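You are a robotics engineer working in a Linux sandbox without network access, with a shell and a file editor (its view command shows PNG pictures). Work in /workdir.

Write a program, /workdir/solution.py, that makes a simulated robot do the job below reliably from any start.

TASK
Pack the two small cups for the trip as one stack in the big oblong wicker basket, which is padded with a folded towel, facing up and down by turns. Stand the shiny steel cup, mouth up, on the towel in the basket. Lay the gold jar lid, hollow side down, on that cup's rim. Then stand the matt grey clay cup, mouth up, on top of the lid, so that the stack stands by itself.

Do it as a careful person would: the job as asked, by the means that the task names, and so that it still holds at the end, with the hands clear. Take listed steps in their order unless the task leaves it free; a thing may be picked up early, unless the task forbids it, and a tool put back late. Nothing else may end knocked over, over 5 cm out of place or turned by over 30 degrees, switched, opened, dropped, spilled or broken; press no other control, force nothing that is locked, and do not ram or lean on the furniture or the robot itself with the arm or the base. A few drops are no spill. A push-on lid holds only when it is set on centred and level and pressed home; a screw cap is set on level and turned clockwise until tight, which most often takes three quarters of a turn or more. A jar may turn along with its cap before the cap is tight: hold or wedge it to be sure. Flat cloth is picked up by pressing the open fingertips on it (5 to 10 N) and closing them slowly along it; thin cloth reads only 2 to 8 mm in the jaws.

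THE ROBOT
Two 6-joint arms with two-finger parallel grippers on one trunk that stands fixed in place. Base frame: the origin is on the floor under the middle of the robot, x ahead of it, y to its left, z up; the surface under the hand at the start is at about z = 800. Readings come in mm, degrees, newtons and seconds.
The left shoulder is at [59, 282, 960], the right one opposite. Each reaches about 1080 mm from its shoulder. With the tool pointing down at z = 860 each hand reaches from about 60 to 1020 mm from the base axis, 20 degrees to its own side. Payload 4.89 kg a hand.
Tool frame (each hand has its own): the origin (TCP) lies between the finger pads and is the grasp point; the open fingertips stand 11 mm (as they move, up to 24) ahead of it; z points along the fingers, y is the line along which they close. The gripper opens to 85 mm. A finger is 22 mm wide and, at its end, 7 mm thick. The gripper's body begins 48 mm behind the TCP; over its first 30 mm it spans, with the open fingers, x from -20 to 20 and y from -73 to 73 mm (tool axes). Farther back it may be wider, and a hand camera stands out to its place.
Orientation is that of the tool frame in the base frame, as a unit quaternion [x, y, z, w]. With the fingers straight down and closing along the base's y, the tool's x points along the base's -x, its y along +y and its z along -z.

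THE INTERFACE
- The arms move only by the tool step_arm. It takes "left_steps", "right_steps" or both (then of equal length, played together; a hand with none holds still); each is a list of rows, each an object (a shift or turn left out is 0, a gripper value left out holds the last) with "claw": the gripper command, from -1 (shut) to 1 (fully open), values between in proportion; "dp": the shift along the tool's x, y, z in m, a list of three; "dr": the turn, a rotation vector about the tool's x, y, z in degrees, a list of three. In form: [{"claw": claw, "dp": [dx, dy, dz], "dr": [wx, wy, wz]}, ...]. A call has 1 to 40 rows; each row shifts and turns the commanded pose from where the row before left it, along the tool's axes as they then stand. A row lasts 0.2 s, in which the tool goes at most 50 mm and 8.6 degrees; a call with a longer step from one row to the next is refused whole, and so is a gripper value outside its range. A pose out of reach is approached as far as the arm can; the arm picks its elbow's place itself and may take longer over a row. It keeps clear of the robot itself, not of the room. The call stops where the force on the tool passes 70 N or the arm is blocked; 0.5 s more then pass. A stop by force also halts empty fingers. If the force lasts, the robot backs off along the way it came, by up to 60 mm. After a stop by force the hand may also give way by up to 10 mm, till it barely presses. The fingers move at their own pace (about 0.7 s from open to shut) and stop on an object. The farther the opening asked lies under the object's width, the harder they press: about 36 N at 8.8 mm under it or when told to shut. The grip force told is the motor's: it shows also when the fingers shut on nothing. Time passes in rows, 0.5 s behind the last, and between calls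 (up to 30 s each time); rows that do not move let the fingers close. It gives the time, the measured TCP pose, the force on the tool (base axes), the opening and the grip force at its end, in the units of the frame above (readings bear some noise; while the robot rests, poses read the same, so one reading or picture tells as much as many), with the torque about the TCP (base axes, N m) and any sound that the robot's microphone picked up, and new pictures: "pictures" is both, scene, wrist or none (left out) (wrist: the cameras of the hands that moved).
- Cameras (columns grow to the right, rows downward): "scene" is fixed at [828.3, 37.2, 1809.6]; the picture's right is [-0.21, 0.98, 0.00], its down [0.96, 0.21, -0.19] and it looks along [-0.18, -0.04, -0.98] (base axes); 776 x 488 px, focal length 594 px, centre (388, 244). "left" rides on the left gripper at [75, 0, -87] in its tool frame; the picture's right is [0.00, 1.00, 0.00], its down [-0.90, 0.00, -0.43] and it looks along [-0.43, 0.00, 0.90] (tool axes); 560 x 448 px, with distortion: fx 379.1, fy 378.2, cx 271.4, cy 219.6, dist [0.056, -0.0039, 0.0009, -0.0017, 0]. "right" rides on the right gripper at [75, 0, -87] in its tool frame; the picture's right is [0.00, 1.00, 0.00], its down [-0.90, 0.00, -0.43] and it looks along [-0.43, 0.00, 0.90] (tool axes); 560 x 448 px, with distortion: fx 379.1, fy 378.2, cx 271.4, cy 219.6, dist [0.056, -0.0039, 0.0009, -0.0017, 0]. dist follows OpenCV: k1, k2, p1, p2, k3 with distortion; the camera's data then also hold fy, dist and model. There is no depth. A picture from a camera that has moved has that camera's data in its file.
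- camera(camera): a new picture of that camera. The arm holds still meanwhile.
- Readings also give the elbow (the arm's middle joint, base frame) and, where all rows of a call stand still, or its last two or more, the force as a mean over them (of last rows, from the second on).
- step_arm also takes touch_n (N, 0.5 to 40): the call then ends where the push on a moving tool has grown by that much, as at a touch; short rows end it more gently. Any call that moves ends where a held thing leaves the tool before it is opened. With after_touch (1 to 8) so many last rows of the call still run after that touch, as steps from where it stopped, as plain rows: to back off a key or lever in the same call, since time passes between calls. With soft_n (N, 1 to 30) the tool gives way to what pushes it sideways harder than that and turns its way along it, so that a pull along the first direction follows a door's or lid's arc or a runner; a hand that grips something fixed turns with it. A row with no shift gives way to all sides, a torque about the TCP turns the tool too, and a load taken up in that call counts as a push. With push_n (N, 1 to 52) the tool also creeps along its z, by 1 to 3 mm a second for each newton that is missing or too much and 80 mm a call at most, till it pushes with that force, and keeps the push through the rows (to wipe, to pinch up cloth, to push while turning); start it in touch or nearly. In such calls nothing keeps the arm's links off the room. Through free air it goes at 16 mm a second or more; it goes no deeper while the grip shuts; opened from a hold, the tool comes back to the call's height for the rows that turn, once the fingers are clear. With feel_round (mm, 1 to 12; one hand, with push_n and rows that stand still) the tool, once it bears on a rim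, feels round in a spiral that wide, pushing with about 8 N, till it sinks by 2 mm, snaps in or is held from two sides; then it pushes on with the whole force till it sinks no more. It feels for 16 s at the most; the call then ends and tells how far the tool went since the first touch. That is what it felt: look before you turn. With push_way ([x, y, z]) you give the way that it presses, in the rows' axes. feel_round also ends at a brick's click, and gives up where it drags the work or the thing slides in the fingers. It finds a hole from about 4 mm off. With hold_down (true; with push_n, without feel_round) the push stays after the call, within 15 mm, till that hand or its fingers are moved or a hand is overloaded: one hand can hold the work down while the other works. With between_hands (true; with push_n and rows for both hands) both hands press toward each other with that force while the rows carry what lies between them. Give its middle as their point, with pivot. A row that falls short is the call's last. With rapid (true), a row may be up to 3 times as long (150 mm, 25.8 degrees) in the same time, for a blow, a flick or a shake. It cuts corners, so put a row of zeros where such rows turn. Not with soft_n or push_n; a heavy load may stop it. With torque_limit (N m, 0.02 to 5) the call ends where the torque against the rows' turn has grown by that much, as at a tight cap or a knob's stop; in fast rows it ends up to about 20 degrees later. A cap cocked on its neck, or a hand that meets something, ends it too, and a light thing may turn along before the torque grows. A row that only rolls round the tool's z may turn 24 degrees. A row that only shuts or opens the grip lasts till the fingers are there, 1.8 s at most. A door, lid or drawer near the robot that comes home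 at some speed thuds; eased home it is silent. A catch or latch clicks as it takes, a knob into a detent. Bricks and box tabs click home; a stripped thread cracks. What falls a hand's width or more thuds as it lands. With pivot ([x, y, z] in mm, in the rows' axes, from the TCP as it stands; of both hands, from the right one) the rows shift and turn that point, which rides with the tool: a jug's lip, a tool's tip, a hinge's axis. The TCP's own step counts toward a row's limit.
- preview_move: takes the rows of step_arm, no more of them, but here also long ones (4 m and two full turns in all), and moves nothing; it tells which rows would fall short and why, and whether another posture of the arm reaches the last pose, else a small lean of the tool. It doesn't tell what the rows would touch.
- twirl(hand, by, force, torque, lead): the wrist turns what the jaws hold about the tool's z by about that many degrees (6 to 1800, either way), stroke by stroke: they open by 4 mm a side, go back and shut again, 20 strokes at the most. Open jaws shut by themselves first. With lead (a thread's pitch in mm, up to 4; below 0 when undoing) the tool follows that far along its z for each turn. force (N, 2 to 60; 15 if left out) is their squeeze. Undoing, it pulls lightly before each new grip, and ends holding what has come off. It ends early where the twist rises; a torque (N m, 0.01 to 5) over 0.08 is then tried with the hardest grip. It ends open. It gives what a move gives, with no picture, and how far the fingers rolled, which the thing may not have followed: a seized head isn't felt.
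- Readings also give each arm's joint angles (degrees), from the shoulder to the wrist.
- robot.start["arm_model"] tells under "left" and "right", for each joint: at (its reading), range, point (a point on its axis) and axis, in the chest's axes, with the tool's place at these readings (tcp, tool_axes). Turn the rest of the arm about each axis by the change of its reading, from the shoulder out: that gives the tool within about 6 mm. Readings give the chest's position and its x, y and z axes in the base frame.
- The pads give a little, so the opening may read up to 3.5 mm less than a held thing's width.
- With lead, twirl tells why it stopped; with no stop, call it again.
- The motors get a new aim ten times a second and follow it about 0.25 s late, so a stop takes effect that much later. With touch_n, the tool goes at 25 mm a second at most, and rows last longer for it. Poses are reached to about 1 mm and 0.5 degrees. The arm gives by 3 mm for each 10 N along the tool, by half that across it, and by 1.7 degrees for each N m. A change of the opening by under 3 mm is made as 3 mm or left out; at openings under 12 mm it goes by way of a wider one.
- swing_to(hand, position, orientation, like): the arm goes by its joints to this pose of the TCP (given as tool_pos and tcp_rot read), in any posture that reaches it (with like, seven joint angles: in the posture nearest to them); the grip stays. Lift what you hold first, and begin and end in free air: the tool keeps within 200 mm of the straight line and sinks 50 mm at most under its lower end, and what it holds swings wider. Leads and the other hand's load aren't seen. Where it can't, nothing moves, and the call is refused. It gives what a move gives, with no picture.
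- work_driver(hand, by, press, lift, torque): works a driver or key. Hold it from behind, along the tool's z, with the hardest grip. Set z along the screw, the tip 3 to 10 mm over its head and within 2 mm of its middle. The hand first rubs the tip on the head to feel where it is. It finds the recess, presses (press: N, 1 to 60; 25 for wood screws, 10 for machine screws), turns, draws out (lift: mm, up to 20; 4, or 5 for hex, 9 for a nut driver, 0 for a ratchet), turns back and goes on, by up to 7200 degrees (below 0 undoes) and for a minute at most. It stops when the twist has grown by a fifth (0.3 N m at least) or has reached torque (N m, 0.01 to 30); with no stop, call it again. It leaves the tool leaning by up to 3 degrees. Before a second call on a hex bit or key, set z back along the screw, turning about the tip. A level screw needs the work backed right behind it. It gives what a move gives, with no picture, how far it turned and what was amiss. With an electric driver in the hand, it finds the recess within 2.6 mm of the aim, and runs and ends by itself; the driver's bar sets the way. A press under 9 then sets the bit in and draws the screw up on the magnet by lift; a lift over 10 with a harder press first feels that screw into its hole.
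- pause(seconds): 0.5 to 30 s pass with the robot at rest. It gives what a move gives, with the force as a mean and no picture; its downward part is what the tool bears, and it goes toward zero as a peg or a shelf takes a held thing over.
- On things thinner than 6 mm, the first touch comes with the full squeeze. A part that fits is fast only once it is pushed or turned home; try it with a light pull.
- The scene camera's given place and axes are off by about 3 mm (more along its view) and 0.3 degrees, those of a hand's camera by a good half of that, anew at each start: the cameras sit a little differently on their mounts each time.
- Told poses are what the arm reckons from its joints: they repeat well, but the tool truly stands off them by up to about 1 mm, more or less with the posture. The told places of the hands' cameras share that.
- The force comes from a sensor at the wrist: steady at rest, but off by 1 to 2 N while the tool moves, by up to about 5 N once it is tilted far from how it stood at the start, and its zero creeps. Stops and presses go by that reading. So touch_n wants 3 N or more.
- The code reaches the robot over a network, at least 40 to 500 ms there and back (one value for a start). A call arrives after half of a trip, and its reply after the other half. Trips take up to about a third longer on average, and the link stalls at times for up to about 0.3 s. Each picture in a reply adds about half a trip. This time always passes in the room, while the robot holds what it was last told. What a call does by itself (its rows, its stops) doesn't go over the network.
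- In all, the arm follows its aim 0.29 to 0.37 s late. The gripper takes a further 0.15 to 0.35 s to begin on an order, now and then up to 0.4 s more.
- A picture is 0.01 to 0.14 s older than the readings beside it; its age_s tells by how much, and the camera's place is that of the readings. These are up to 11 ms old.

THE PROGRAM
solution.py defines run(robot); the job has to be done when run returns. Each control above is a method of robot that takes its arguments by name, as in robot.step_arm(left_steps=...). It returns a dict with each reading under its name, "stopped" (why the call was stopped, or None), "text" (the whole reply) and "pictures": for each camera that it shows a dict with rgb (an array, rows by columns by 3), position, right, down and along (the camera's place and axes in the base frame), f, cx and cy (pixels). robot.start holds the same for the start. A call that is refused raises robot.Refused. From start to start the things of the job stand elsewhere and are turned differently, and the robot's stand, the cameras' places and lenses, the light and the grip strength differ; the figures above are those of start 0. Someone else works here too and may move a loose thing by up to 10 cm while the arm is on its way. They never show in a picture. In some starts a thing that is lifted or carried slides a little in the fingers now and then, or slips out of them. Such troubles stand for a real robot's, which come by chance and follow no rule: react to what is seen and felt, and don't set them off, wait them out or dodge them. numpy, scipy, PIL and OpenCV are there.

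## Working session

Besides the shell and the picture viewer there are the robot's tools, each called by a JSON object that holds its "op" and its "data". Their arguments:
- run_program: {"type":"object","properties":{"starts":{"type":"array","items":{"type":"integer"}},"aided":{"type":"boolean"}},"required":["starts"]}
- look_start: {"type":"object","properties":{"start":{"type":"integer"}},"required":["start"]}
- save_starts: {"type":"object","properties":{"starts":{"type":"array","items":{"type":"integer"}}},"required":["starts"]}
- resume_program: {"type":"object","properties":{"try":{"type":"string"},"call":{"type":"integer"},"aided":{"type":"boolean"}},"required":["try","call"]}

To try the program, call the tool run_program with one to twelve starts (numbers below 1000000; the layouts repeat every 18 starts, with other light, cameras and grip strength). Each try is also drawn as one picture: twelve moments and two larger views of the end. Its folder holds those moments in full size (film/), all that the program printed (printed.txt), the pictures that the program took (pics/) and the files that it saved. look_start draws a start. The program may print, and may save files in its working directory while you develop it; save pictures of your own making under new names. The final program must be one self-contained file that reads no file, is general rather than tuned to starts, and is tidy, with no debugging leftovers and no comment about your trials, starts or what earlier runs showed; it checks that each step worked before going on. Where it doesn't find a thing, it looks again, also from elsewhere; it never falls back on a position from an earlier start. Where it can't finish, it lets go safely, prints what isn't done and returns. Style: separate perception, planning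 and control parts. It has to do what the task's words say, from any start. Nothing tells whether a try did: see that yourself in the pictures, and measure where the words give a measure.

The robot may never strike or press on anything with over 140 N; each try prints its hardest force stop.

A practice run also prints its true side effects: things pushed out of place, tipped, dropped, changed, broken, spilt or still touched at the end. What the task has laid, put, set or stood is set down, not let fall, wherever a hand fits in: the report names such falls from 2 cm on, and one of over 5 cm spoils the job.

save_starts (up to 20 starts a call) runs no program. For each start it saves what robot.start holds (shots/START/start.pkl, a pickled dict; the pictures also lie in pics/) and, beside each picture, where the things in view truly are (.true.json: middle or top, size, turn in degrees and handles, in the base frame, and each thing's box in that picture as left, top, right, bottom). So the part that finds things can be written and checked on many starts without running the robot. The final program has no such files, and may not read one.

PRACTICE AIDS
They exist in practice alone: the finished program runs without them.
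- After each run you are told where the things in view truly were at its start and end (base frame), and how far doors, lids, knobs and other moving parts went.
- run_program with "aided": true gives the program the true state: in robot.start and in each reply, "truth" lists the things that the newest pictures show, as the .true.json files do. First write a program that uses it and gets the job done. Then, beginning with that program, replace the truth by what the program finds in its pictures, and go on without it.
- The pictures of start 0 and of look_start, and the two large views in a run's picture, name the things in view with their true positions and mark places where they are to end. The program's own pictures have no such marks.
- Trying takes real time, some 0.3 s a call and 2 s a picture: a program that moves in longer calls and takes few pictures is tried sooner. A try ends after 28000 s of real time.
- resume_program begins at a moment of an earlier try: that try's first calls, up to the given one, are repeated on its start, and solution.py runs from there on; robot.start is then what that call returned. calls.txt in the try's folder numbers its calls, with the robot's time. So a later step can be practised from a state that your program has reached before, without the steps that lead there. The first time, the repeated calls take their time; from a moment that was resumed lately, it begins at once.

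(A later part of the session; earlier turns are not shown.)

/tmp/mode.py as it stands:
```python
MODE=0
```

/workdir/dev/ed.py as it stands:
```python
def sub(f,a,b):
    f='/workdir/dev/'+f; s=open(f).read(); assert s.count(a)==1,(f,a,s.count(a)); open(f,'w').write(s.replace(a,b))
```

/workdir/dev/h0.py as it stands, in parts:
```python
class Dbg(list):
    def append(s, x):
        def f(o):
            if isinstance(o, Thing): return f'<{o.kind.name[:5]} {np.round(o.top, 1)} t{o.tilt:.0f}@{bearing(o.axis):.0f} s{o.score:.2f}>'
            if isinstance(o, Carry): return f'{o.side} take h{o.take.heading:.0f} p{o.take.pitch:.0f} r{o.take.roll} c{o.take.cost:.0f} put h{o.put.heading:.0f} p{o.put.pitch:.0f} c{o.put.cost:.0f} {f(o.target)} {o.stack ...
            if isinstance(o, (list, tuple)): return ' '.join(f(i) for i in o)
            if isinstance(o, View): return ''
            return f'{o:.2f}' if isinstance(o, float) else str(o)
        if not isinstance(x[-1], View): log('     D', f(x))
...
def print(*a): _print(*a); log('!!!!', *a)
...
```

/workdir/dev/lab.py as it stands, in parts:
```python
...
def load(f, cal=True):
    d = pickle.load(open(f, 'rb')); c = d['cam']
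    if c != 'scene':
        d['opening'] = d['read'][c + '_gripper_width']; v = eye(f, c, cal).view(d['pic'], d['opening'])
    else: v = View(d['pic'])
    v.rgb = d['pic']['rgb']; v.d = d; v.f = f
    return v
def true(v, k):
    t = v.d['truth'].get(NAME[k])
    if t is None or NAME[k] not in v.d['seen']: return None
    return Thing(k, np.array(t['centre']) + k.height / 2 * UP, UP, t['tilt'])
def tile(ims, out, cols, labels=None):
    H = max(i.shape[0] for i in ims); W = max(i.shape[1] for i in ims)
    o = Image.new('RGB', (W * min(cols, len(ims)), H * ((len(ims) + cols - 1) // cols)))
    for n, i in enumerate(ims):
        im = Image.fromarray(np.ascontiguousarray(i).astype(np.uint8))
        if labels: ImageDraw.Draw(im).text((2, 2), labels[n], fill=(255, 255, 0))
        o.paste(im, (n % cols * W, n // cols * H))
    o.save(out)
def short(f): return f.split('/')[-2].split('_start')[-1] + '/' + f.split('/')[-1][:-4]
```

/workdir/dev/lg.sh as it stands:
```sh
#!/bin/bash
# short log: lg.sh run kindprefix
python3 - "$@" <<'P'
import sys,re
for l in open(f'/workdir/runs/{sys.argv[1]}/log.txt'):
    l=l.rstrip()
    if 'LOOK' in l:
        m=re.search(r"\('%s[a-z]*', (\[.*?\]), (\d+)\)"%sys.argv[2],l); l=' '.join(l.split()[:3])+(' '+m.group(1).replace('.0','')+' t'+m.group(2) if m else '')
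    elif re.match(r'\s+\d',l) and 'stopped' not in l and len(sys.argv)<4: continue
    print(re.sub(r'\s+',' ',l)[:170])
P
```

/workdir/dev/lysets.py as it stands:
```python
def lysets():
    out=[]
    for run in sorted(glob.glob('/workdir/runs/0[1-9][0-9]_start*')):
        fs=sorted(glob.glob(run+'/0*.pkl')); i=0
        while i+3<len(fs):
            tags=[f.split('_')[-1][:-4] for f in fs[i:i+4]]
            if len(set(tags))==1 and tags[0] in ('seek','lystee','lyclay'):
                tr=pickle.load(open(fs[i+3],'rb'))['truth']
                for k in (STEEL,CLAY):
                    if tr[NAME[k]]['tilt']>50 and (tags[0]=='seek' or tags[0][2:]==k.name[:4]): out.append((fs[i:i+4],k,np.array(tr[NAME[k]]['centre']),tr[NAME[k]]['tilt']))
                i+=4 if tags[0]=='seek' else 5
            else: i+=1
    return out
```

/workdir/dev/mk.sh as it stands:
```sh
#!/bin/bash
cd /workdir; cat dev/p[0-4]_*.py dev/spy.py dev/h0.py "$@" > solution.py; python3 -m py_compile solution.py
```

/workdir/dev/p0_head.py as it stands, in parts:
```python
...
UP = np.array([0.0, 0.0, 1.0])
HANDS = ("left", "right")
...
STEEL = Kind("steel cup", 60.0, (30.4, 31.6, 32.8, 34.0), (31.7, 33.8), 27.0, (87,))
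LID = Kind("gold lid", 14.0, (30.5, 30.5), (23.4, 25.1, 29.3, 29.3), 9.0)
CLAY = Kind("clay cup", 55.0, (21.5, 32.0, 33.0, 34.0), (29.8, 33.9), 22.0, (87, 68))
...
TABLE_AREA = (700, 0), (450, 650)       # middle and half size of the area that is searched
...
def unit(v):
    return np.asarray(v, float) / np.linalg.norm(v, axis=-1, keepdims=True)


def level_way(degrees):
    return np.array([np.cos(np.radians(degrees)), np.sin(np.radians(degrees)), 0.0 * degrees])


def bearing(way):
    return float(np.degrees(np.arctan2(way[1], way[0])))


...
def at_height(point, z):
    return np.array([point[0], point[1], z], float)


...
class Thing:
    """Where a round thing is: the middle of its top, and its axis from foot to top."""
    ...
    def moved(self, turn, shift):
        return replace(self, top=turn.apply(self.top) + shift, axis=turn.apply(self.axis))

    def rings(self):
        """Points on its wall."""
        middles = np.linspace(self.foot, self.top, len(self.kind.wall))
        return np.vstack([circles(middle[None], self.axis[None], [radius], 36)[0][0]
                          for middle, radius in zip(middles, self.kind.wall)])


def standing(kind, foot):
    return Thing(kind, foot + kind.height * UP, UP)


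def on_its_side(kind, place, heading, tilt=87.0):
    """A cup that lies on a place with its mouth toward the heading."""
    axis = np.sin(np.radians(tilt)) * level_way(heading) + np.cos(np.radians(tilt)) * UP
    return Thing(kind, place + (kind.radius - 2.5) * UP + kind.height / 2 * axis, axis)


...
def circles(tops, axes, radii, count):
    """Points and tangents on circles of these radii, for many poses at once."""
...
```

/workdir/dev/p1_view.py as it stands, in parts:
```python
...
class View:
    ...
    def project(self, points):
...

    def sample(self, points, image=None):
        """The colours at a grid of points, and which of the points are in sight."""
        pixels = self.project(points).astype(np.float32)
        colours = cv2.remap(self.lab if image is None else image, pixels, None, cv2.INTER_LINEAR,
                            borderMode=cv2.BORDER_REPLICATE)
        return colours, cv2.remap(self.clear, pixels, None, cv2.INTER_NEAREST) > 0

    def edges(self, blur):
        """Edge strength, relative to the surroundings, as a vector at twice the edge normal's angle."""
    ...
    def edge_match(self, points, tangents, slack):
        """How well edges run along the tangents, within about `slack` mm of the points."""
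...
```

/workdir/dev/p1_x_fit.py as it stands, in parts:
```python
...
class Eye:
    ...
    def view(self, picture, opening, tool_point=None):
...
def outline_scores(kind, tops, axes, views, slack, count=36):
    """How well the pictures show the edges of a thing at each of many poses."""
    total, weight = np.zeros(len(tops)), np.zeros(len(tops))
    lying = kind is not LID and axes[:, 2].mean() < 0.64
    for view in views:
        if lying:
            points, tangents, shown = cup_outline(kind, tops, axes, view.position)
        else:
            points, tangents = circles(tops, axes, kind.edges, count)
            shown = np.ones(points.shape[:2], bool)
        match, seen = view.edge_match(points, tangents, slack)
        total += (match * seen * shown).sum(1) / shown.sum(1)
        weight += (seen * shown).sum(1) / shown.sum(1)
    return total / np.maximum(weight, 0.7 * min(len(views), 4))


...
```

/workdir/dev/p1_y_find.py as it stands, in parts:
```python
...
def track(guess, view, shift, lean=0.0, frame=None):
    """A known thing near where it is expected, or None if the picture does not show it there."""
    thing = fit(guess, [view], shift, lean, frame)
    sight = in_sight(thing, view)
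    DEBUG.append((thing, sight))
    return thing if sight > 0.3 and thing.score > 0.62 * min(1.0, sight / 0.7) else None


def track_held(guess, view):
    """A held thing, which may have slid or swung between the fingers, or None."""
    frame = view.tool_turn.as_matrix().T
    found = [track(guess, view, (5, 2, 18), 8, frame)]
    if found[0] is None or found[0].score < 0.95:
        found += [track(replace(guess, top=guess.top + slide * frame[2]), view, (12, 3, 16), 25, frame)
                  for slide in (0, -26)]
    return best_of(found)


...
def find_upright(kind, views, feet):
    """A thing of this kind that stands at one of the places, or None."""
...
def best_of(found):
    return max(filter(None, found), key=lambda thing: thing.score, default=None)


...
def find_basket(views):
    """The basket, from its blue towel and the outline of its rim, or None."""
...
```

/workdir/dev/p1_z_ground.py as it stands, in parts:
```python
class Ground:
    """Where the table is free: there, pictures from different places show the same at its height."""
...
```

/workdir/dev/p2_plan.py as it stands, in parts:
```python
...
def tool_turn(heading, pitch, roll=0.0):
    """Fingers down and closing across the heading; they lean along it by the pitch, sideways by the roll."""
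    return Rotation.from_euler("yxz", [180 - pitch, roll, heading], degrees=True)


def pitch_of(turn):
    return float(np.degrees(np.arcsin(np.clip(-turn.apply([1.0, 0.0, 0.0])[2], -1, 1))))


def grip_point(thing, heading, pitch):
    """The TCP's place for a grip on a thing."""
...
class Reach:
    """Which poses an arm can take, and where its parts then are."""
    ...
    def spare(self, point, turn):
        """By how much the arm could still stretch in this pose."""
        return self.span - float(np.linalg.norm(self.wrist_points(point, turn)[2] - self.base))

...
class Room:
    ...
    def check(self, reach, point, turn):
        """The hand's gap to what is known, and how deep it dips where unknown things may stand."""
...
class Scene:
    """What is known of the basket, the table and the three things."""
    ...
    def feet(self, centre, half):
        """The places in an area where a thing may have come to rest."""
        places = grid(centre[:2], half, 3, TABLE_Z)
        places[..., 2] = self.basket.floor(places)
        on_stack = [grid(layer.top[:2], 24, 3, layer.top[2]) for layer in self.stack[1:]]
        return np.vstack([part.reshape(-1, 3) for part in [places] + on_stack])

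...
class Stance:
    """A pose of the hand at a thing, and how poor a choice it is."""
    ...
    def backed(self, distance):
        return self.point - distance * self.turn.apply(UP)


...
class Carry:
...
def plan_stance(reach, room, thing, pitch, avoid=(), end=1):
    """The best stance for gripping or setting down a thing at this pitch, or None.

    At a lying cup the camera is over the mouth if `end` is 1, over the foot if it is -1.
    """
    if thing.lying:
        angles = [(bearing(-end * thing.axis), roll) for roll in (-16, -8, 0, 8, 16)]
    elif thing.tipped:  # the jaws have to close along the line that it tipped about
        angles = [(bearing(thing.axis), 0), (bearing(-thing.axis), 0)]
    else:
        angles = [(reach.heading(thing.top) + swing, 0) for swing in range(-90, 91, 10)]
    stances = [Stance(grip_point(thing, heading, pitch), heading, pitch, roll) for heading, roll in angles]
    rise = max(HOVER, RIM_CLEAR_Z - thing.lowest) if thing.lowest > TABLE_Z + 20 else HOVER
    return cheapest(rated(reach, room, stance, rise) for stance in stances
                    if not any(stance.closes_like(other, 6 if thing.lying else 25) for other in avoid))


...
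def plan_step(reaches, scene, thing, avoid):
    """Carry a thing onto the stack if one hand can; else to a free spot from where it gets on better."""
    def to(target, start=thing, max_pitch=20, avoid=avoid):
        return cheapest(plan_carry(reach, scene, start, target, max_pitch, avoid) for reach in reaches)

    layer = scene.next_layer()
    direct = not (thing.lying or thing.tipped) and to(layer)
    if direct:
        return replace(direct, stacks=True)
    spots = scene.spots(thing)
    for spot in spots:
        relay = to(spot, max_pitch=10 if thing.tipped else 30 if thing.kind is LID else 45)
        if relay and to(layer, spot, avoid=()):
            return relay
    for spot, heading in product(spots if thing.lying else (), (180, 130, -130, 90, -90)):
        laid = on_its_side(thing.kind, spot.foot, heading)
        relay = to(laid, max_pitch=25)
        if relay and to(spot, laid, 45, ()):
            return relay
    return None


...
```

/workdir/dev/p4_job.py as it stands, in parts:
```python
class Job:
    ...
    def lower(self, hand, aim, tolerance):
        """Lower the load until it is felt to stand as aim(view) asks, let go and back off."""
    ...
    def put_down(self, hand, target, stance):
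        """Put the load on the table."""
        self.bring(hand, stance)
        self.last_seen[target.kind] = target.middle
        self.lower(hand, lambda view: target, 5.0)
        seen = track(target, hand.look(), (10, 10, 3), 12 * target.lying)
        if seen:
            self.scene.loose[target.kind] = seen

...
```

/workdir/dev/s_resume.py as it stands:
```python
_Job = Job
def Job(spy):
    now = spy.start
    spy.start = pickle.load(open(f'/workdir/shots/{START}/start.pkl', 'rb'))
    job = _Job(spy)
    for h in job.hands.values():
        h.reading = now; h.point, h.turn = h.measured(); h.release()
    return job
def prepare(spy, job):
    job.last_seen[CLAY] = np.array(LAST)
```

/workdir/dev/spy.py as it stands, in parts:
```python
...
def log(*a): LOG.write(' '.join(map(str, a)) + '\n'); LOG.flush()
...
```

```bash
cd /workdir; cat /tmp/fl.py; cat > /tmp/pl.py <<'E'
exec(open('/workdir/dev/lab.py').read())
run='024_start8'
vs=[load(f) for f in sorted(glob.glob(f'/workdir/runs/{run}/0*look-over-table.pkl'))[:8]]
start=pickle.load(open('/workdir/shots/8/start.pkl','rb'))
reaches=[Reach(start,h) for h in HANDS]
scene=Scene(find_basket(vs),Ground(vs))
for k in (LID,CLAY): scene.loose[k]=find_upright(k,vs,scene.feet(*TABLE_AREA))
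pickle.dump((scene,reaches),open('/tmp/scene8.pkl','wb'))
cup=Thing(STEEL,np.array([1032.4,-62.8,832.4]),np.sin(np.radians(87))*level_way(87)+np.cos(np.radians(87))*UP)
t=time.time();p=plan_step(reaches,scene,cup,[]);print(p,time.time()-t)
room=scene.room(cup)
for r in reaches:
  for end in (1,-1):
    for pitch in (0,10,20,30,40):
        row=[]
        for roll in (-24,-16,0,16,24):
            h=bearing(-end*cup.axis); st=Stance(grip_point(cup,h,pitch),h,pitch,roll)
            poses=[st.point+12*UP,st.backed(35),st.backed(70)]
            row.append('%4.0f/%3.0f'%(min(r.spare(q,st.turn) for q in poses),min(room.check(r,q,st.turn)[0] for q in [st.point]+poses[1:])))
        print(r.side,end,pitch,row)
E
python3 /tmp/pl.py
```

```text
exec(open('/workdir/dev/lab.py').read()); exec(open('/workdir/dev/lysets.py').read())
from multiprocessing import Pool
start=pickle.load(open('/workdir/shots/0/start.pkl','rb')); reaches=[Reach(start,h) for h in HANDS]
def go(j):
    fs,k,c,t=j; k=[x for x in LAYERS if x==k][0]; vs=[load(f) for f in fs]
    sv=[load(f) for f in sorted(glob.glob(os.path.dirname(fs[0])+'/00[1-8]*look-over-table.pkl'))]
    sc=Scene(find_basket(sv),Ground(sv))
    if k is CLAY: sc.stack=[standing(STEEL,sc.basket.towel)]; sc.stack.append(standing(LID,sc.stack[0].top+[0,9,0]))
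    DEBUG.clear(); t0=time.time(); r=find_lying(k,vs,sc.feet(c+[30,20,0],200)); dt=time.time()-t0
    p=r and plan_step(reaches,sc,r,[])
    return f"{short(fs[0])[:6]} {k.name[:5]} {c[:2]} t{t} {dt:.0f}s {r and (np.round(r.middle),round(bearing(r.axis)),round(r.tilt))} | "+' '.join(f'{x.kind.name[0]}{x.score:.2f}/{s:.2f}' for x,s in DEBUG)+' '+('-' if not p else f"{p.side[0]}{'L' if p.target.lying else 'U'} h{p.take.heading:.0f} p{p.take.pitch} r{p.take.roll}")
with Pool(2) as p:
    for l in p.imap(go,lysets()): print(l,flush=True)
None 1.5060796737670898
left 1 0 ['-312/ 11', '-271/  3', '-187/-11', '-116/-17', ' -90/-11']
left 1 10 ['-289/ -1', '-248/ -6', '-164/-25', '-100/-26', ' -74/-25']
left 1 20 ['-264/-12', '-224/-14', '-143/-31', ' -87/-34', ' -63/-33']
left 1 30 ['-238/-15', '-200/-15', '-129/-28', ' -78/-36', ' -56/-37']
left 1 40 ['-211/-14', '-176/-12', '-117/-32', ' -73/-38', ' -55/-35']
left -1 0 [' -90/-19', '-116/-22', '-187/-17', '-271/  3', '-312/ 11']
left -1 10 ['-108/-20', '-135/-18', '-210/-13', '-293/ 11', '-333/ 23']
left -1 20 ['-130/ -3', '-159/ -1', '-234/  2', '-313/ 19', '-352/ 30']
left -1 30 ['-156/ 15', '-188/ 16', '-259/ 19', '-332/ 30', '-368/ 35']
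left -1 40 ['-191/ 18', '-220/ 24', '-283/ 32', '-349/ 31', '-381/ 30']
right 1 0 ['-250/ 11', '-208/  3', '-122/-11', ' -49/-17', ' -22/-11']
right 1 10 ['-268/ -1', '-227/ -6', '-143/-25', ' -67/-26', ' -40/-25']
right 1 20 ['-285/-12', '-246/-14', '-166/-31', ' -89/-34', ' -60/-33']
right 1 30 ['-299/-15', '-262/-15', '-188/-28', '-117/-36', ' -84/-37']
right 1 40 ['-310/-14', '-278/-12', '-211/-32', '-147/-38', '-117/-35']
right -1 0 [' -22/-19', ' -49/-22', '-122/-17', '-208/  3', '-250/ 11']
right -1 10 ['  -8/-20', ' -35/-18', '-101/-13', '-187/ 11', '-229/ 23']
right -1 20 ['   2/ -3', ' -23/ -1', ' -82/  2', '-165/ 19', '-206/ 30']
right -1 30 ['   7/ 15', ' -15/ 16', ' -68/ 19', '-143/ 30', '-182/ 35']
right -1 40 ['   8/ 18', ' -11/ 24', ' -57/ 32', '-122/ 31', '-157/ 30']
```

```bash
cd /workdir; nproc; ls runs | tr '\n' ' '; python3 - <<'E'
import json
for s in range(18):
    try:
        t=json.load(open(f'/workdir/shots/{s}/pics/000_scene.true.json'))
        t=t if isinstance(t,list) else t['things']
        print(s,[x['centre'] for x in t if x['name']=='folded tea towel'],end='; ')
    except Exception as e: print(s,e)
E
cat > /tmp/cov.py <<'E'
exec(open('/workdir/dev/lab.py').read())
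from multiprocessing import Pool
RUNS=sys.argv[1:] or ['024_start8','023_start13','023_start6','013_start22']
SC={}
for run in RUNS:
    vs=[load(f) for f in sorted(glob.glob(f'/workdir/runs/{run}/0*.pkl'))[:8]]
    start=pickle.load(open('/workdir/shots/8/start.pkl','rb'))
    scene=Scene(find_basket(vs),Ground(vs))
    SC[run]=(scene,[Reach(start,h) for h in HANDS])
def go(j):
    run,n=j; rng=np.random.default_rng(n); scene,reaches=SC[run]; T=scene.basket.towel
    kind=CLAY if n%3 else STEEL
    scene.loose={} if kind is CLAY else {LID:standing(LID,at_height(T+[-50,-260,0],800)),CLAY:standing(CLAY,at_height(T+[50,-380,0],800))}
    scene.stack=[] if kind is STEEL else [standing(STEEL,T),standing(LID,T+[0,9,60])]
    while True:
        p=at_height(T+[rng.uniform(-60,140),rng.uniform(-400,-200),0],800)
        cup=on_its_side(kind,p,rng.uniform(-180,180))
        if scene.room(cup).tree.query(cup.rings())[0].min()>3 and (cup.rings()[:,1].min()>T[1]-430 or p[0]>T[0]+110): break
    plan=plan_step(reaches,scene,cup,[])
    return run,kind.name[:5],np.round(p-T)[:2],round(bearing(cup.axis)),plan and f"{plan.side[0]}{'L' if plan.target.lying else 'U'} p{plan.take.pitch} r{plan.take.roll}"
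with Pool(2) as p: res=p.map(go,[(r,n) for r in RUNS for n in range(45)])
for r in RUNS:
    x=[q for q in res if q[0]==r]; print(r,np.round(SC[r][0].basket.towel),sum(q[4] is not None for q in x),len(x),[(q[1][0],*map(int,q[2]),q[3]) for q in x if q[4] is None])
E
time python3 /tmp/cov.py
```

```text
2
002_start0 003_start0 004_start0 004_start8 005_start0 006_start0 007_start1 007_start12 007_start2 007_start3 007_start4 007_start6 007_start8 007_start9 008_start0 009_start0 010_start10 010_start11 010_start13 010_start14 010_start15 010_start16 010_start17 010_start18 010_start5 010_start7 011_start19 011_start20 011_start21 012_start20 013_start22 013_start23 013_start24 013_start25 013_start26 013_start27 014_start1 015_start12 015_start16 015_start2 015_start5 015_start9 016_start2 017_start16 017_start5 017_start9 018_start3 019_start10 019_start15 019_start4 019_start9 020_start4 021_start9 022_start9 023_start13 023_start6 024_start14 024_start8 0 [[800.0, 230.0, 816.0]]; 1 [[800.0, 180.0, 816.0]]; 2 [[900.0, 180.0, 816.0]]; 3 [[850.0, 180.0, 816.0]]; 4 [[850.0, 180.0, 816.0]]; 5 [[850.0, 180.0, 816.0]]; 6 [[850.0, 230.0, 816.0]]; 7 [[900.0, 180.0, 816.0]]; 8 [[900.0, 130.0, 816.0]]; 9 [[900.0, 130.0, 816.0]]; 10 [[850.0, 130.0, 816.0]]; 11 [[800.0, 180.0, 816.0]]; 12 [[900.0, 130.0, 816.0]]; 13 [[850.0, 130.0, 816.0]]; 14 [[900.0, 130.0, 816.0]]; 15 [[800.0, 230.0, 816.0]]; 16 [[850.0, 180.0, 816.0]]; 17 [[800.0, 130.0, 816.0]]; 024_start8 [898. 136. 825.] 41 45 [('c', 113, -229, 112), ('s', 6, -319, 27), ('c', 110, -223, 96), ('s', 95, -312, 129)]
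023_start13 [847. 138. 825.] 44 45 [('s', 6, -319, 27)]
023_start6 [847. 232. 825.] 42 45 [('c', 113, -229, 112), ('s', 6, -319, 27), ('s', 95, -312, 129)]
013_start22 [848. 187. 825.] 43 45 [('c', 113, -229, 112), ('s', 6, -319, 27)]
real	0m56.816s
user	1m32.843s
sys	0m0.673s
```

```bash
cd /workdir; python3 - <<'E'
exec(open('/workdir/dev/ed.py').read())
sub('p2_plan.py','for roll in (-16, -8, 0, 8, 16)]','for roll in (-26, -17, -8, 0, 8, 17, 26)]')
sub('p2_plan.py','relay = to(laid, max_pitch=25)','relay = to(laid, max_pitch=35)')
E
python3 /tmp/pl.py | head -3; time python3 /tmp/cov.py; sed -i 's/job.last_seen\[CLAY\]/job.last_seen[KIND]/' dev/s_resume.py; echo "START = 8; KIND = STEEL; LAST = [1022., -174, 930]" > /tmp/mode.py; dev/mk.sh /tmp/mode.py dev/s_resume.py
```

```text
Carry(side='right', take=Stance(point=array([1031.35471537,  -82.74521895,  837.35328088]), heading=87.0, pitch=30, roll=-26, cost=np.float64(97.77129731369432)), put=Stance(point=array([ 693.58093308, -152.35005394,  838.02335956]), heading=130.0, pitch=30.0, roll=0, cost=40.40926241347654), target=Thing(kind=Kind(name='steel cup', height=60.0, wall=(30.4, 31.6, 32.8, 34.0), edges=(31.7, 33.8), overlap=27.0, rests=(87,)), top=array([ 680.74279925, -137.05016183,  833.07007869]), axis=array([-0.64190669,  0.76499461,  0.05233596]), score=1.0), stacks=False) 0.6684908866882324
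left 1 0 ['-312/ 11', '-271/  3', '-187/-11', '-116/-17', ' -90/-11']
left 1 10 ['-289/ -1', '-248/ -6', '-164/-25', '-100/-26', ' -74/-25']
024_start8 [898. 136. 825.] 44 45 [('s', 6, -319, 27)]
023_start13 [847. 138. 825.] 44 45 [('s', 6, -319, 27)]
023_start6 [847. 232. 825.] 44 45 [('s', 6, -319, 27)]
013_start22 [848. 187. 825.] 44 45 [('s', 6, -319, 27)]
real	0m58.021s
user	1m42.310s
sys	0m0.509s
```

{"op": "resume_program", "data": {"try": "024_start8", "call": 43, "aided": true}}

```text
start 8: the program ran to its end; ended at 911 s after 536 calls; force stops 0; side effects: none; picture: runs/025_start8/film.png
truly, at the start (base frame, mm): dosing cup middle [950.0, -150.0, 830.0], turned 0.0 degrees; folded tea towel middle [900.0, 130.0, 816.0], turned 0.0 degrees; lid middle [850.0, -130.0, 807.0], turned 0.0 degrees; unfired clay cup middle [950.0, -250.0, 828.0], turned 0.0 degrees; banding wheel head middle [657.0, 170.0, 885.0], turned to -0.0 degrees (shut 0.0, open 360.0); banding wheel middle [650.0, 170.0, 830.0], turned 90.0 degrees; slip brush middle [553.0, 30.0, 804.0], turned 0.0 degrees; plain terracotta pot middle [600.0, 330.0, 846.0], turned 0.0 degrees; stapler arm middle [570.0, -419.0, 841.0], turned to -0.0 degrees (shut 0.0, open 9.0); sheet of wrapping paper middle [640.0, -150.0, 800.0], its own corners [[763.0, -246.0, 800.0], [756.0, -46.0, 800.0], [517.0, -54.0, 801.0], [524.0, -254.0, 800.0]], 100% lying open; stapler middle [570.0, -420.0, 816.0], turned 90.0 degrees; card reader middle [720.0, -283.0, 827.0], turned 90.0 degrees; white slip tin middle [750.0, -50.0, 809.0], turned 0.0 degrees; card reader five key middle [761.0, -283.0, 831.0], slid to -0.0 (shut 0.0, open 2.0); tape dispenser middle [670.0,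 -420.0, 836.0], turned 95.0 degrees; spare jar lid middle [570.0, 470.0, 872.0], turned -90.0 degrees
truly, at the end (base frame, mm): dosing cup middle [899.0, 136.0, 855.0], turned 134.0 degrees; folded tea towel middle [900.0, 130.0, 816.0], turned 0.0 degrees; lid middle [900.0, 145.0, 892.0], turned -39.0 degrees; unfired clay cup middle [680.0, -159.0, 828.0], turned 10.0 degrees; spare jar lid middle [570.0, 470.0, 872.0], turned -90.0 degrees; stapler arm middle [570.0, -419.0, 841.0], turned to -0.0 degrees (shut 0.0, open 9.0); spare jar middle [570.0, 470.0, 837.0], turned -90.0 degrees; plain terracotta pot middle [600.0, 330.0, 846.0], turned 0.0 degrees; seed bead jar lid middle [590.0, 570.0, 872.0], turned -90.0 degrees; stapler middle [570.0, -420.0, 816.0], turned 90.0 degrees; seed bead jar middle [590.0, 570.0, 837.0], turned -90.0 degrees; tape dispenser middle [670.0, -420.0, 836.0], turned 95.0 degrees; banding wheel head middle [657.0, 170.0, 885.0], turned to -0.0 degrees (shut 0.0, open 360.0); card reader middle [720.0, -283.0, 827.0], turned 90.0 degrees; cone of red wool middle [790.0, 370.0, 865.0], turned 0.0 degrees; yarn core middle [770.0, 490.0, 842.0], turned 0.0 degrees
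truly, parts that move: banding wheel head turns from 0 (shut) to 360 (open) degrees: -0 at the start, -0 to -0 on the way, -0 at the end; stapler arm turns from 0 (shut) to 9 (open) degrees: -0 at the start, -0 to -0 on the way, -0 at the end; card reader five key slides from 0 (shut) to 2 (open) mm: -0 at the start, -0 to -0 on the way, -0 at the end; card reader cancel key slides from 0 (shut) to 2 (open) mm: -0 at the start, -0 to -0 on the way, -0 at the end; card reader enter key slides from 0 (shut) to 2 (open) mm: -0 at the start, -0 to -0 on the way, -0 at the end; calculator clear key slides from 0 (shut) to 3 (open) mm: -0 at the start, -0 to -0 on the way, -0 at the end; calculator 9 key slides from 0 (shut) to 3 (open) mm: -0 at the start, -0 to -0 on the way, -0 at the end; calculator 8 key slides from 0 (shut) to 3 (open) mm: -0 at the start, -0 to -0 on the way, -0 at the end
Setback: the lid has shifted too far in the fingers
Setback: the gold lid did not come to stand where it should
Setback: the gold lid did not come to stand where it should
Setback: the gold lid did not come to stand where it should
Setback: the gold lid did not come to stand where it should
Setback: the gold lid did not come to stand where it should
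Setback: the gold lid did not come to stand where it should
Setback: the gold lid did not come to stand where it should
Setback: the gold lid did not come to stand where it should
Setback: the gold lid did not come to stand where it should
Setback: the gold lid did not come to stand where it should
Setback: the gold lid did not come to stand where it should
Setback: the gold lid did not come to stand where it should
Setback: the gold lid did not come to stand where it should
Setback: the gold lid did not come to stand where it should
Setback: the gold lid did not come to stand where it should
Setback: the gold lid did not come to stand where it should
Setback: the gold lid did not come to stand where it should
Setback: the gold lid did not come to stand where it should
Setback: the gold lid did not come to stand where it should
Setback: the gold lid did not come to stand where it should
Setback: the gold lid did not come to stand where it should
Setback: the gold lid did not come to stand where it should
Setback: the gold lid did not come to stand where it should
Setback: the gold lid slipped from the left hand
the gold lid slipped from the left hand; not in place: clay cup
```

```bash
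cd /workdir; dev/lg.sh 025_start8 lid all | awk '/PLAN <gold/{f=1} f' | cut -c1-150 | grep -vE "LOOK [0-9]+ (pick|check)" | sed -n '12,85p'
```

```text
 304.1 l 2 [844.2, -132.4, 835.8] 61.2 20.6 [-0.9, -0.3, -0.8]
 306.2 l 6 [819.2, -118.6, 978.1] 61.2 20.9 [-1.0, -0.4, 0.3]
 309.2 l 11 [892.3, 145.8, 978.2] 61.2 20.0 [-1.1, 0.1, -0.2]
LOOK 37 look-at-load [897, 145, 959] t2
 D <gold [897.9 145.1 964.9] t2@169 s1.02> 0.78
 D <steel [898.1 135.7 884.4] t1@110 s1.44> 0.89
 312.1 l 5 [893.6, 145.5, 937.7] 61.2 20.4 [-1.3, 0.2, -0.1]
LOOK 38 look-at-load [899, 145, 919] t2
 D <gold [900. 144.7 924.6] t3@-171 s0.95> 0.78
 D <gold [902.4 143.7 922.8] t3@166 s0.89> 0.83
 D <gold [890.8 147.3 955.8] t21@-1 s0.87> 0.69
 D <steel [898.3 135.9 884.5] t1@110 s1.28> 0.61
 313.7 l 1 [893.1, 146.3, 937.8] 61.2 20.7 [-1.0, 0.0, 0.3]
 318.8 l 23 [893.1, 146.1, 910.1] 61.2 20.9 [-1.4, 0.5, 0.8] stopped in row 22 (left hand): the force on the tool changed
LOOK 39 look-at-load [898, 145, 892] t0
 D <gold [898.9 143.9 897.5] t3@-122 s0.82> 0.78
 D <gold [902.4 143.9 895.8] t3@-173 s0.82> 0.83
 D <gold [892.1 146.4 934.1] t18@-2 s0.94> 0.86
!!!! Setback: the lid has shifted too far in the fingers
 320.7 l 2 [893.0, 146.0, 922.5] 61.2 20.5 [-1.3, 0.0, -0.6]
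 322.0 l 3 [893.9, 145.4, 971.9] 61.2 20.4 [-1.4, 0.0, -0.7]
 325.8 l 15 [665.5, -127.5, 972.5] 61.2 20.2 [-0.9, 0.6, -0.4]
LOOK 40 look-at-load [670, -130, 954] t1
 D <gold [ 668.9 -128.1 994.7] t19@-11 s0.77> 0.86
 D <gold [ 668.1 -127.4 995. ] t19@-10 s0.74> 0.83
 D <gold [ 651.9 -117.3 1001.7] t19@-5 s0.54> 0.69
 332.3 l 13 [668.3, -129.2, 845.3] 61.2 20.7 [-1.0, 0.6, -0.1]
LOOK 41 look-at-load [673, -132, 827] t1
 D <gold [ 672.1 -130.4 869.9] t19@-1 s0.84> 0.72
 D <gold [ 672.2 -133. 870.1] t19@-1 s1.06> 0.72
 D <gold [ 663.4 -123.4 876.2] t16@-49 s0.96> 0.72
 333.9 l 1 [668.3, -126.1, 844.9] 61.2 20.3 [-0.9, 0.3, -0.3]
 337.6 l 24 [668.5, -125.6, 825.6] 61.2 20.1 [-1.2, 0.7, 1.0] stopped in row 15 (left hand): the force on the tool changed
LOOK 42 look-at-load [673, -128, 807] t1
 D <gold [ 680.9 -134.3 837.3] t25@2 s1.52> 1.00
 339.0 l 1 [668.6, -125.7, 828.5] 61.2 20.5 [-1.3, 0.6, -0.1]
 340.4 l 3 [661.1, -121.4, 829.0] 61.2 20.5 [-0.8, -0.1, -0.7]
 342.1 l 12 [660.9, -121.6, 825.7] 61.2 20.2 [-0.6, 0.9, 0.7] stopped in row 5 (left hand): the force on the tool changed
LOOK 43 look-at-load [665, -124, 807] t1
 D <gold [ 678.1 -132.1 837.1] t24@1 s1.68> 1.00
 343.5 l 1 [660.9, -121.4, 827.9] 61.2 20.9 [-1.2, 0.4, -0.4]
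 344.7 l 2 [655.9, -119.8, 828.1] 61.2 20.1 [-1.1, 0.6, -0.2]
 346.2 l 12 [655.6, -119.8, 825.9] 61.2 20.6 [-1.1, 0.8, 1.1] stopped in row 4 (left hand): the force on the tool changed
LOOK 44 look-at-load [660, -122, 807] t1
 D <gold [ 675.4 -130.5 837.3] t23@1 s1.77> 1.00
!!!! Setback: the gold lid did not come to stand where it should
 347.9 l 2 [655.8, -119.9, 837.7] 61.2 20.2 [-1.3, 0.8, -0.4]
 349.3 l 3 [655.9, -119.6, 899.7] 61.2 21.0 [-1.6, 0.7, -0.7]
 350.3 l 1 [664.9, -125.7, 899.8] 61.2 21.2 [-1.3, 0.8, 0.0]
LOOK 45 look-at-load [669, -128, 881] t0
 D <gold [ 686.3 -139.5 893.6] t28@-12 s0.82> 1.00
 D <gold [ 681.2 -133.9 895.3] t27@-37 s0.72> 0.86
 D <gold [ 682.9 -139.8 923.5] t15@-44 s0.83> 1.00
 354.0 l 6 [653.6, -117.7, 845.3] 61.2 20.2 [-1.3, 0.2, 0.3]
LOOK 46 look-at-load [657, -120, 827] t0
 D <gold [ 671.3 -133.4 869.3] t15@-44 s1.19> 0.72
 355.4 l 1 [653.4, -114.8, 844.9] 61.2 20.5 [-1.2, 0.2, -0.2]
 359.3 l 24 [653.8, -115.1, 825.8] 61.2 20.2 [-1.2, 0.8, 1.1] stopped in row 16 (left hand): the force on the tool changed
LOOK 47 look-at-load [658, -117, 807] t0
 D <gold [ 679.9 -133.6 839.2] t18@-21 s1.08> 1.00
 360.7 l 1 [653.1, -115.8, 827.7] 61.2 20.0 [-0.8, 0.8, -0.2]
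 362.1 l 3 [646.2, -112.7, 827.9] 61.2 20.2 [-1.0, 0.3, -0.1]
 363.7 l 12 [646.5, -112.4, 825.6] 61.2 20.3 [-0.8, 0.7, 0.9] stopped in row 5 (left hand): the force on the tool changed
LOOK 48 look-at-load [651, -115, 807] t0
 D <gold [ 673.3 -129.9 844.7] t17@-58 s0.83> 0.89
 D <gold [ 673.9 -131.5 844.7] t19@-68 s1.10> 0.72
 D <gold [ 665.8 -127.8 847.1] t19@-71 s1.13> 0.67
 365.3 l 1 [645.7, -113.1, 828.7] 61.2 20.3 [-0.8, 0.6, -0.1]
 366.5 l 2 [650.4, -117.1, 828.8] 61.2 20.1 [-1.2, 0.9, 0.1]
 368.2 l 12 [650.6, -117.3, 825.6] 61.2 20.2 [-1.1, 0.9, 0.8] stopped in row 5 (left hand): the force on the tool changed
LOOK 49 look-at-load [654, -120, 807] t0
 D <gold [ 675.1 -136. 842.7] t18@-57 s0.92> 1.00
 D <gold [ 677.6 -139. 841.4] t18@-56 s0.91> 1.00
 D <gold [ 658.8 -125.2 853.4] t23@-87 s0.74> 0.42
```

```bash
cd /workdir; cat > /tmp/v.py <<'E'
exec(open('/workdir/dev/lab.py').read())
def ax(t,h): return np.sin(np.radians(t))*level_way(h)+np.cos(np.radians(t))*UP
items=[(38,[900,144.7,924.6],3,-171,[890.8,147.3,955.8],21,-1),(39,[898.9,143.9,897.5],3,-122,[892.1,146.4,934.1],18,-2),(42,[673,-128,814],0,0,[680.9,-134.3,837.3],25,2),(44,[660,-122,814],0,0,[675.4,-130.5,837.3],23,1)]
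ims=[]
for n,p,t,h,q,t2,h2 in items:
    v=load(glob.glob(f'/workdir/runs/025_start8/{n:03d}*.pkl')[0]); im=cv2.resize(np.array(v.rgb),None,fx=2,fy=2,interpolation=cv2.INTER_CUBIC)
    for top,a,c in ((p,ax(t,h),(0,255,0)),(q,ax(t2,h2),(255,0,0))):
        for x,y in v.project(circles(np.array([top],float),a[None],LID.edges[:3],24)[0][0]): cv2.circle(im,(int(2*x+.5),int(2*y+.5)),2,c,-1)
    ims.append(im[330:896,230:870])
tile(ims,'/workdir/tmp/v.png',2)
E
python3 /tmp/v.py
```

```text
(no output)
```

View /workdir/tmp/v.png

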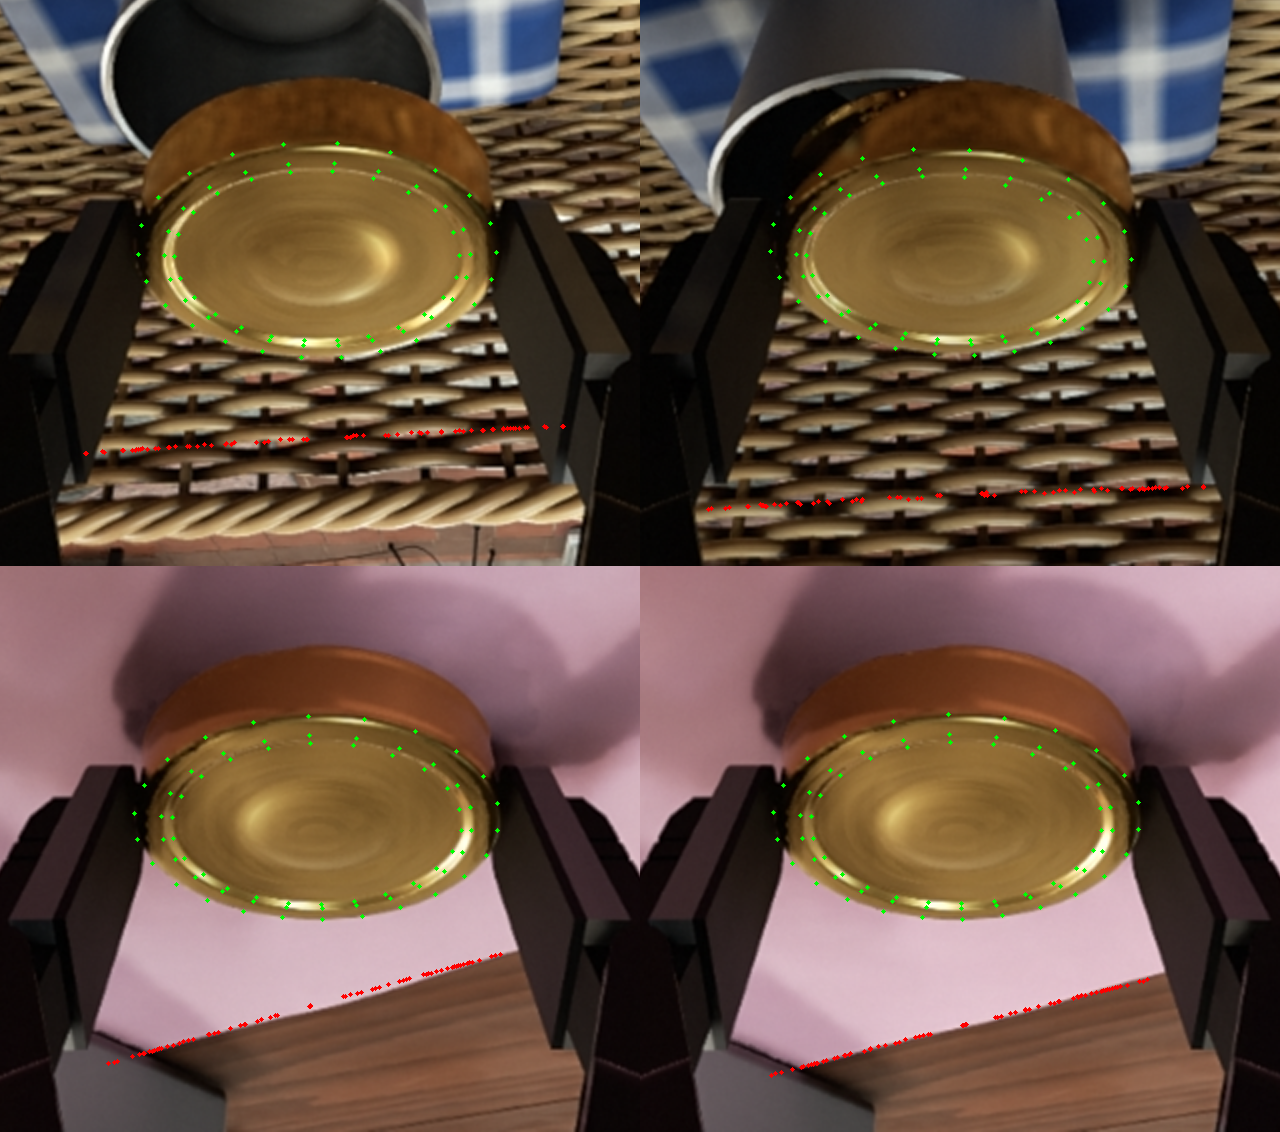

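```bash
cd /workdir; dev/lg.sh 025_start8 lid | grep -E "PLAN|PUT|!!!!|stopped" | grep -v "did not come\|force on the tool" | cut -c1-175; python3 - <<'E'
exec(open('/workdir/dev/ed.py').read())
sub('p1_x_fit.py','''        match, seen = view.edge_match(points, tangents, slack)
''','''        match, seen = view.edge_match(points, tangents, slack)
        if kind is LID:     # seen edge on, its circles would fit any straight edge
            match *= np.clip(4 * view.faces(tops, axes), 0, 1)[:, None]
''')
sub('p1_view.py','''    def sample(self''','''    def faces(self, tops, axes):
        """How squarely the camera sees the tops of things, from 0 (edge on) to 1."""
        return (unit(self.position - tops) * axes).sum(-1)

    def sample(self''')
sub('p1_y_find.py','''    found = [track(guess, view, (5, 2, 18), 8, frame)]
    if found[0] is None or found[0].score < 0.95:
        found += [track(replace(guess, top=guess.top + slide * frame[2]), view, (12, 3, 16), 25, frame)
                  for slide in (0, -26)]
    return best_of(found)
''','''    near = track(guess, view, (5, 2, 18), 8, frame)
    if near and near.score > 0.95:
        return near
    far = [track(replace(guess, top=guess.top + slide * frame[2]), view, (12, 3, 16), 25, frame) for slide in (0, -26)]
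    return best_of([near] + [replace(thing, score=thing.score - 0.1) for thing in far
                             if thing and (thing.lying or view.faces(thing.top, thing.axis) > 0.15)])
''')
sub('p4_job.py','self.lower(hand, lambda view: target, 5.0)','self.lower(hand, lambda view: target, 10.0)')
E
cat > /tmp/th.py <<'E'
exec(open('/workdir/dev/lab.py').read())
from multiprocessing import Pool
import re
jobs=[]
for run in sorted(glob.glob('/workdir/runs/0[12][0-9]_start*')):
    if not os.path.exists(run+'/log.txt'): continue
    L=open(run+'/log.txt').read().split('\n'); kind=None; prior=None; cnt=0
    for i,l in enumerate(L):
        m=re.search(r'LOOK (\d+) (\S+)',l)
        if not m: continue
        d=re.match(r'\s+D <(\w+) +\[(.*?)\] t(\d+)@(\S+) s',L[i+1])
        if not d or d.group(1)!='gold': continue
        f=glob.glob(f'{run}/{int(m.group(1)):03d}_*.pkl')[0]
        if m.group(2)=='pick': prior=(f,[float(x) for x in d.group(2).split()],float(d.group(3)),float(d.group(4))); cnt=0
        elif m.group(2)=='look-at-load' and prior and cnt<9: jobs.append((f,prior)); cnt+=1
def go(j):
    f,(pf,top,t,h)=j; v=load(f); pv=load(pf); tr=true(v,LID)
    if tr is None or v.d['opening']>63 or v.d['opening']<57: return None
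    g=Thing(LID,np.array(top),np.sin(np.radians(t))*level_way(h)+np.cos(np.radians(t))*UP); b=pv.tool_turn.inv()
    g=g.moved(b,-b.apply(pv.tool_point)).moved(v.tool_turn,v.tool_point)
    s=track_held(g,v)
    if s is None: return short(f),'NONE',np.round(tr.middle-g.middle),round(pitch_of(v.tool_turn))
    e=s.middle-tr.middle
    return short(f),np.round(e,1),round(s.tilt),tr.score,round(s.score,2),round(pitch_of(v.tool_turn)),np.linalg.norm(e)>4.5 or abs(s.tilt-tr.score)>5
with Pool(2) as p: res=[r for r in p.map(go,jobs) if r]
print(len(res)); ok=[r for r in res if len(r)>4 and not r[-1]]
print(np.array([r[1] for r in ok]).mean(0),np.array([r[1] for r in ok]).std(0))
for r in res:
    if len(r)==4 or r[-1]: print(r)
E
time python3 /tmp/th.py
```

```text
 D PLAN <steel [1031.3 -62.8 832.4] t87@87 s0.98> right take h87 p30 r-26 c94 put h130 p30 c40 <steel [ 660.7 -117.1 833.1] t87@130 s1.00> False
 D PLAN <steel [ 665.2 -113.7 833.4] t88@130 s1.10> right take h-50 p35 r0 c40 put h-36 p-53 c63 <steel [ 670. -130. 860.] t0@0 s1.00> False
 D PLAN <steel [ 670.3 -130.6 861.7] t0@-104 s1.60> left take h-33 p5 r0 c5 put h-10 p5 c9 <steel [899.5 136. 885. ] t0@0 s1.00> True
 D PUT <steel [899.5 136. 885. ] t0@0 s1.00> <steel [898.3 135.6 884.8] t1@110 s1.38>
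 D PLAN <gold [ 850.1 -129.7 814.2] t0@7 s1.31> left take h13 p20 r0 c43 put h-9 p20 c20 <gold [898.3 145. 898.8] t0@0 s1.00> True
!!!! Setback: the lid has shifted too far in the fingers
!!!! Setback: the gold lid slipped from the left hand
 D PLAN <gold [581.7 -69.9 811.7] t0@-36 s1.26> left take h-32 p5 r0 c5 put h-9 p5 c5 <gold [898.9 144.8 898.9] t0@0 s1.00> True
 D PUT <gold [900. 144.4 898.9] t0@0 s1.00> <gold [899.5 144.7 898.2] t1@-65 s1.13> <steel [898.5 135.2 884.9] t1@-159 s1.30>
 D PLAN <clay [ 949.8 -249.9 854.7] t0@-35 s1.86> right take h2 p5 r0 c11 put h11 p5 c5 <clay [ 680. -160. 855.] t0@0 s1.00> False
!!!! the gold lid slipped from the left hand; not in place: clay cup
105
[ 0.75625    -0.44166667 -1.06041667] [0.87818616 0.87615004 0.83360152]
('26/026_left_look-at-load', array([ 3.8, -0.9, -3.2]), 1, 0, 0.91, 20, np.True_)
('4/038_left_look-at-load', array([ 4. ,  0.8, -7.7]), 3, 8, 0.67, 0, np.True_)
('4/039_left_look-at-load', array([ 3.8, -4.3, -8.8]), 10, 8, 0.65, 0, np.True_)
('4/040_left_look-at-load', array([ 3.1, -0.1, -3.4]), 1, 0, 1.08, 0, np.True_)
('6/019_left_look-at-load', array([ 3. , -2. , -3.6]), 2, 1, 0.79, 0, np.True_)
('6/038_left_look-at-load', array([ 4.7, -7.7, -7.1]), 4, 0, 0.63, 0, np.True_)
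('8/039_left_look-at-load', array([ 7.8, -0.4, -5.8]), 4, 0, 0.82, 20, np.True_)
('8/040_left_look-at-load', array([ 3.6, -1.2, -3.6]), 2, 1, 0.99, 20, np.True_)
('8/041_left_look-at-load', array([ 3.3, -0.7, -3. ]), 1, 1, 0.99, 20, np.True_)
real	0m13.601s
user	0m19.388s
sys	0m2.115s
```

```bash
cd /workdir; cat > /tmp/th2.py <<'E'
src=open('/tmp/th.py').read()
exec(src[:src.index('def go')])
_os=outline_scores
def make(rf,df,w):
    def os2(kind,tops,axes,views,slack,count=36):
        base=_os(kind,tops,axes,views,slack,count)
        v=views[0]
        pts,tan=circles(tops-df*axes,axes,[rf],count)
        shown=(np.cross(tan,axes[:,None])*unit(v.position-tops)[:,None]).sum(-1)>0.15
        m,seen=v.edge_match(pts,tan,slack); ok=seen&shown
        return base*(1-w)+w*(m*ok).sum(1)/np.maximum(ok.sum(1),count/6)
    return os2
def prep(j):
    f,(pf,top,t,h)=j; v=load(f); pv=load(pf); tr=true(v,LID)
    if tr is None or v.d['opening']>63 or v.d['opening']<57: return None
    g=Thing(LID,np.array(top),np.sin(np.radians(t))*level_way(h)+np.cos(np.radians(t))*UP); b=pv.tool_turn.inv()
    ptr=true(pv,LID); bias=g.middle-ptr.middle
    return v,g.moved(b,-b.apply(pv.tool_point)).moved(v.tool_turn,v.tool_point),tr,bias
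data=[d for d in map(prep,jobs) if d]
def go(var):
    global outline_scores
    rf,df,w,tight=var
    outline_scores=make(rf,df,w) if w else _os
    E=[];S=[]
    for v,g,tr,bias in data:
        s=track_held(g,v)
        if tight:
            t=track(g,v,(1,1,1.5),3,v.tool_turn.as_matrix().T)
            if t and (s is None or t.score>s.score-tight): s=t
        E.append(np.r_[s.middle-tr.middle-bias,s.tilt-tr.score] if s else [20,0,0,0]); S.append(s.score if s else 0)
    E=np.array(E); n=np.linalg.norm(E[:,:3],axis=1); slid=np.array([np.linalg.norm(g.middle-tr.middle-b)>8 for v,g,tr,b in data])
    return var,np.round(np.median(E,0),1),np.round(E[~slid].std(0),2),'n>3:',(n[~slid]>3).sum(),'max',round(n[~slid].max(),1),'slid',np.round(n[slid]),round(np.median(S),2)
with Pool(2) as p:
    for r in p.imap(go,[(0,0,0,0),(0,0,0,0.1),(0,0,0,0.2),(30.5,14,0.2,0),(30.5,14,0.3,0),(30.5,14,0.2,0.1),(30.5,13,0.2,0),(30,14,0.2,0)]): print(*r)
E
time python3 /tmp/th2.py
```

```text
(0, 0, 0, 0) [-0.  -0.1 -0.5  0.4] [1.34 0.77 1.08 0.86] n>3: 9 max 8.5 slid [ 2.  1.  1.  3.  6.  8.  2.  1.  0.  4.  1.  2.  1.  1.  1.  1.  0. 10.  2.  1.] 1.06
(0, 0, 0, 0.1) [-0.  -0.1 -0.3  0.4] [0.97 0.72 0.87 0.83] n>3: 3 max 4.1 slid [ 2.  1.  1.  3.  6.  8.  2.  1.  0.  4.  1.  2.  1.  1.  1.  1.  0. 10.  2.  1.] 1.05
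Still running in the background as job /tmp/bash_jobs.1000/e89c5dbe86a9 (pid 5904).
```

```bash
kill -- -$(cat /tmp/bash_jobs.1000/e89c5dbe86a9/pid); cd /workdir; python3 - <<'E'
s=open('/tmp/th2.py').read()
s=s.replace("with Pool(2) as p:\n    for r in p.imap(go,[(0,0,0,0),(0,0,0,0.1),","if 1:\n    for r in map(go,[").replace("print(*r)","print(*r,flush=True)")
open('/tmp/th2.py','w').write(s)
E
free -m | head -2; time timeout 400 python3 /tmp/th2.py
```

```text
               total        used        free      shared  buff/cache   available
Mem:            3984        1164        2909          13          68        2819
(0, 0, 0, 0.2) [-0.  -0.1 -0.3  0.4] [0.99 0.63 0.92 0.93] n>3: 4 max 4.1 slid [ 2.  1.  1.  3.  6.  8.  2.  1.  0.  4.  1.  2.  1.  1.  1.  1.  0. 10.  2.  1.] 1.03
(30.5, 14, 0.2, 0) [ 0.7 -0.2 -1.   0.5] [1.12 0.73 0.98 0.59] n>3: 7 max 7.2 slid [ 3.  3.  2.  4.  8. 12.  2.  1.  1.  3.  2.  2.  2.  1.  1.  4.  2.  4.  4.  3.] 1.07
(30.5, 14, 0.3, 0) [ 0.7 -0.2 -0.9  0.6] [1.3  0.74 1.23 0.72] n>3: 6 max 8.9 slid [ 3.  3.  4.  3.  2. 12.  2.  1.  0.  3.  1.  2.  2.  2.  1.  2.  2.  3.  2.  1.] 1.09
(30.5, 14, 0.2, 0.1) [ 0.4 -0.1 -0.8  0.4] [1.03 0.67 0.93 0.56] n>3: 3 max 7.2 slid [ 3.  3.  2.  4.  8. 12.  2.  1.  1.  3.  2.  2.  2.  1.  1.  4.  2.  4.  4.  3.] 1.06
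(30.5, 13, 0.2, 0) [-0.1 -0.1 -0.4  0.4] [0.72 0.68 0.79 0.45] n>3: 0 max 2.4 slid [ 2.  4.  3.  2.  8. 10.  1.  0.  0.  2.  1.  1.  1.  1.  1.  2.  0.  1.  1.  1.] 1.11
(30, 14, 0.2, 0) [-0.2 -0.  -0.2  0.5] [0.8  0.69 0.8  0.59] n>3: 1 max 3.3 slid [ 1.  3.  2.  2.  8. 10.  1.  1.  0.  2.  1.  1.  1.  1.  1.  2.  2.  4.  5.  1.] 1.11
real	2m39.070s
user	2m24.939s
sys	0m12.359s
```

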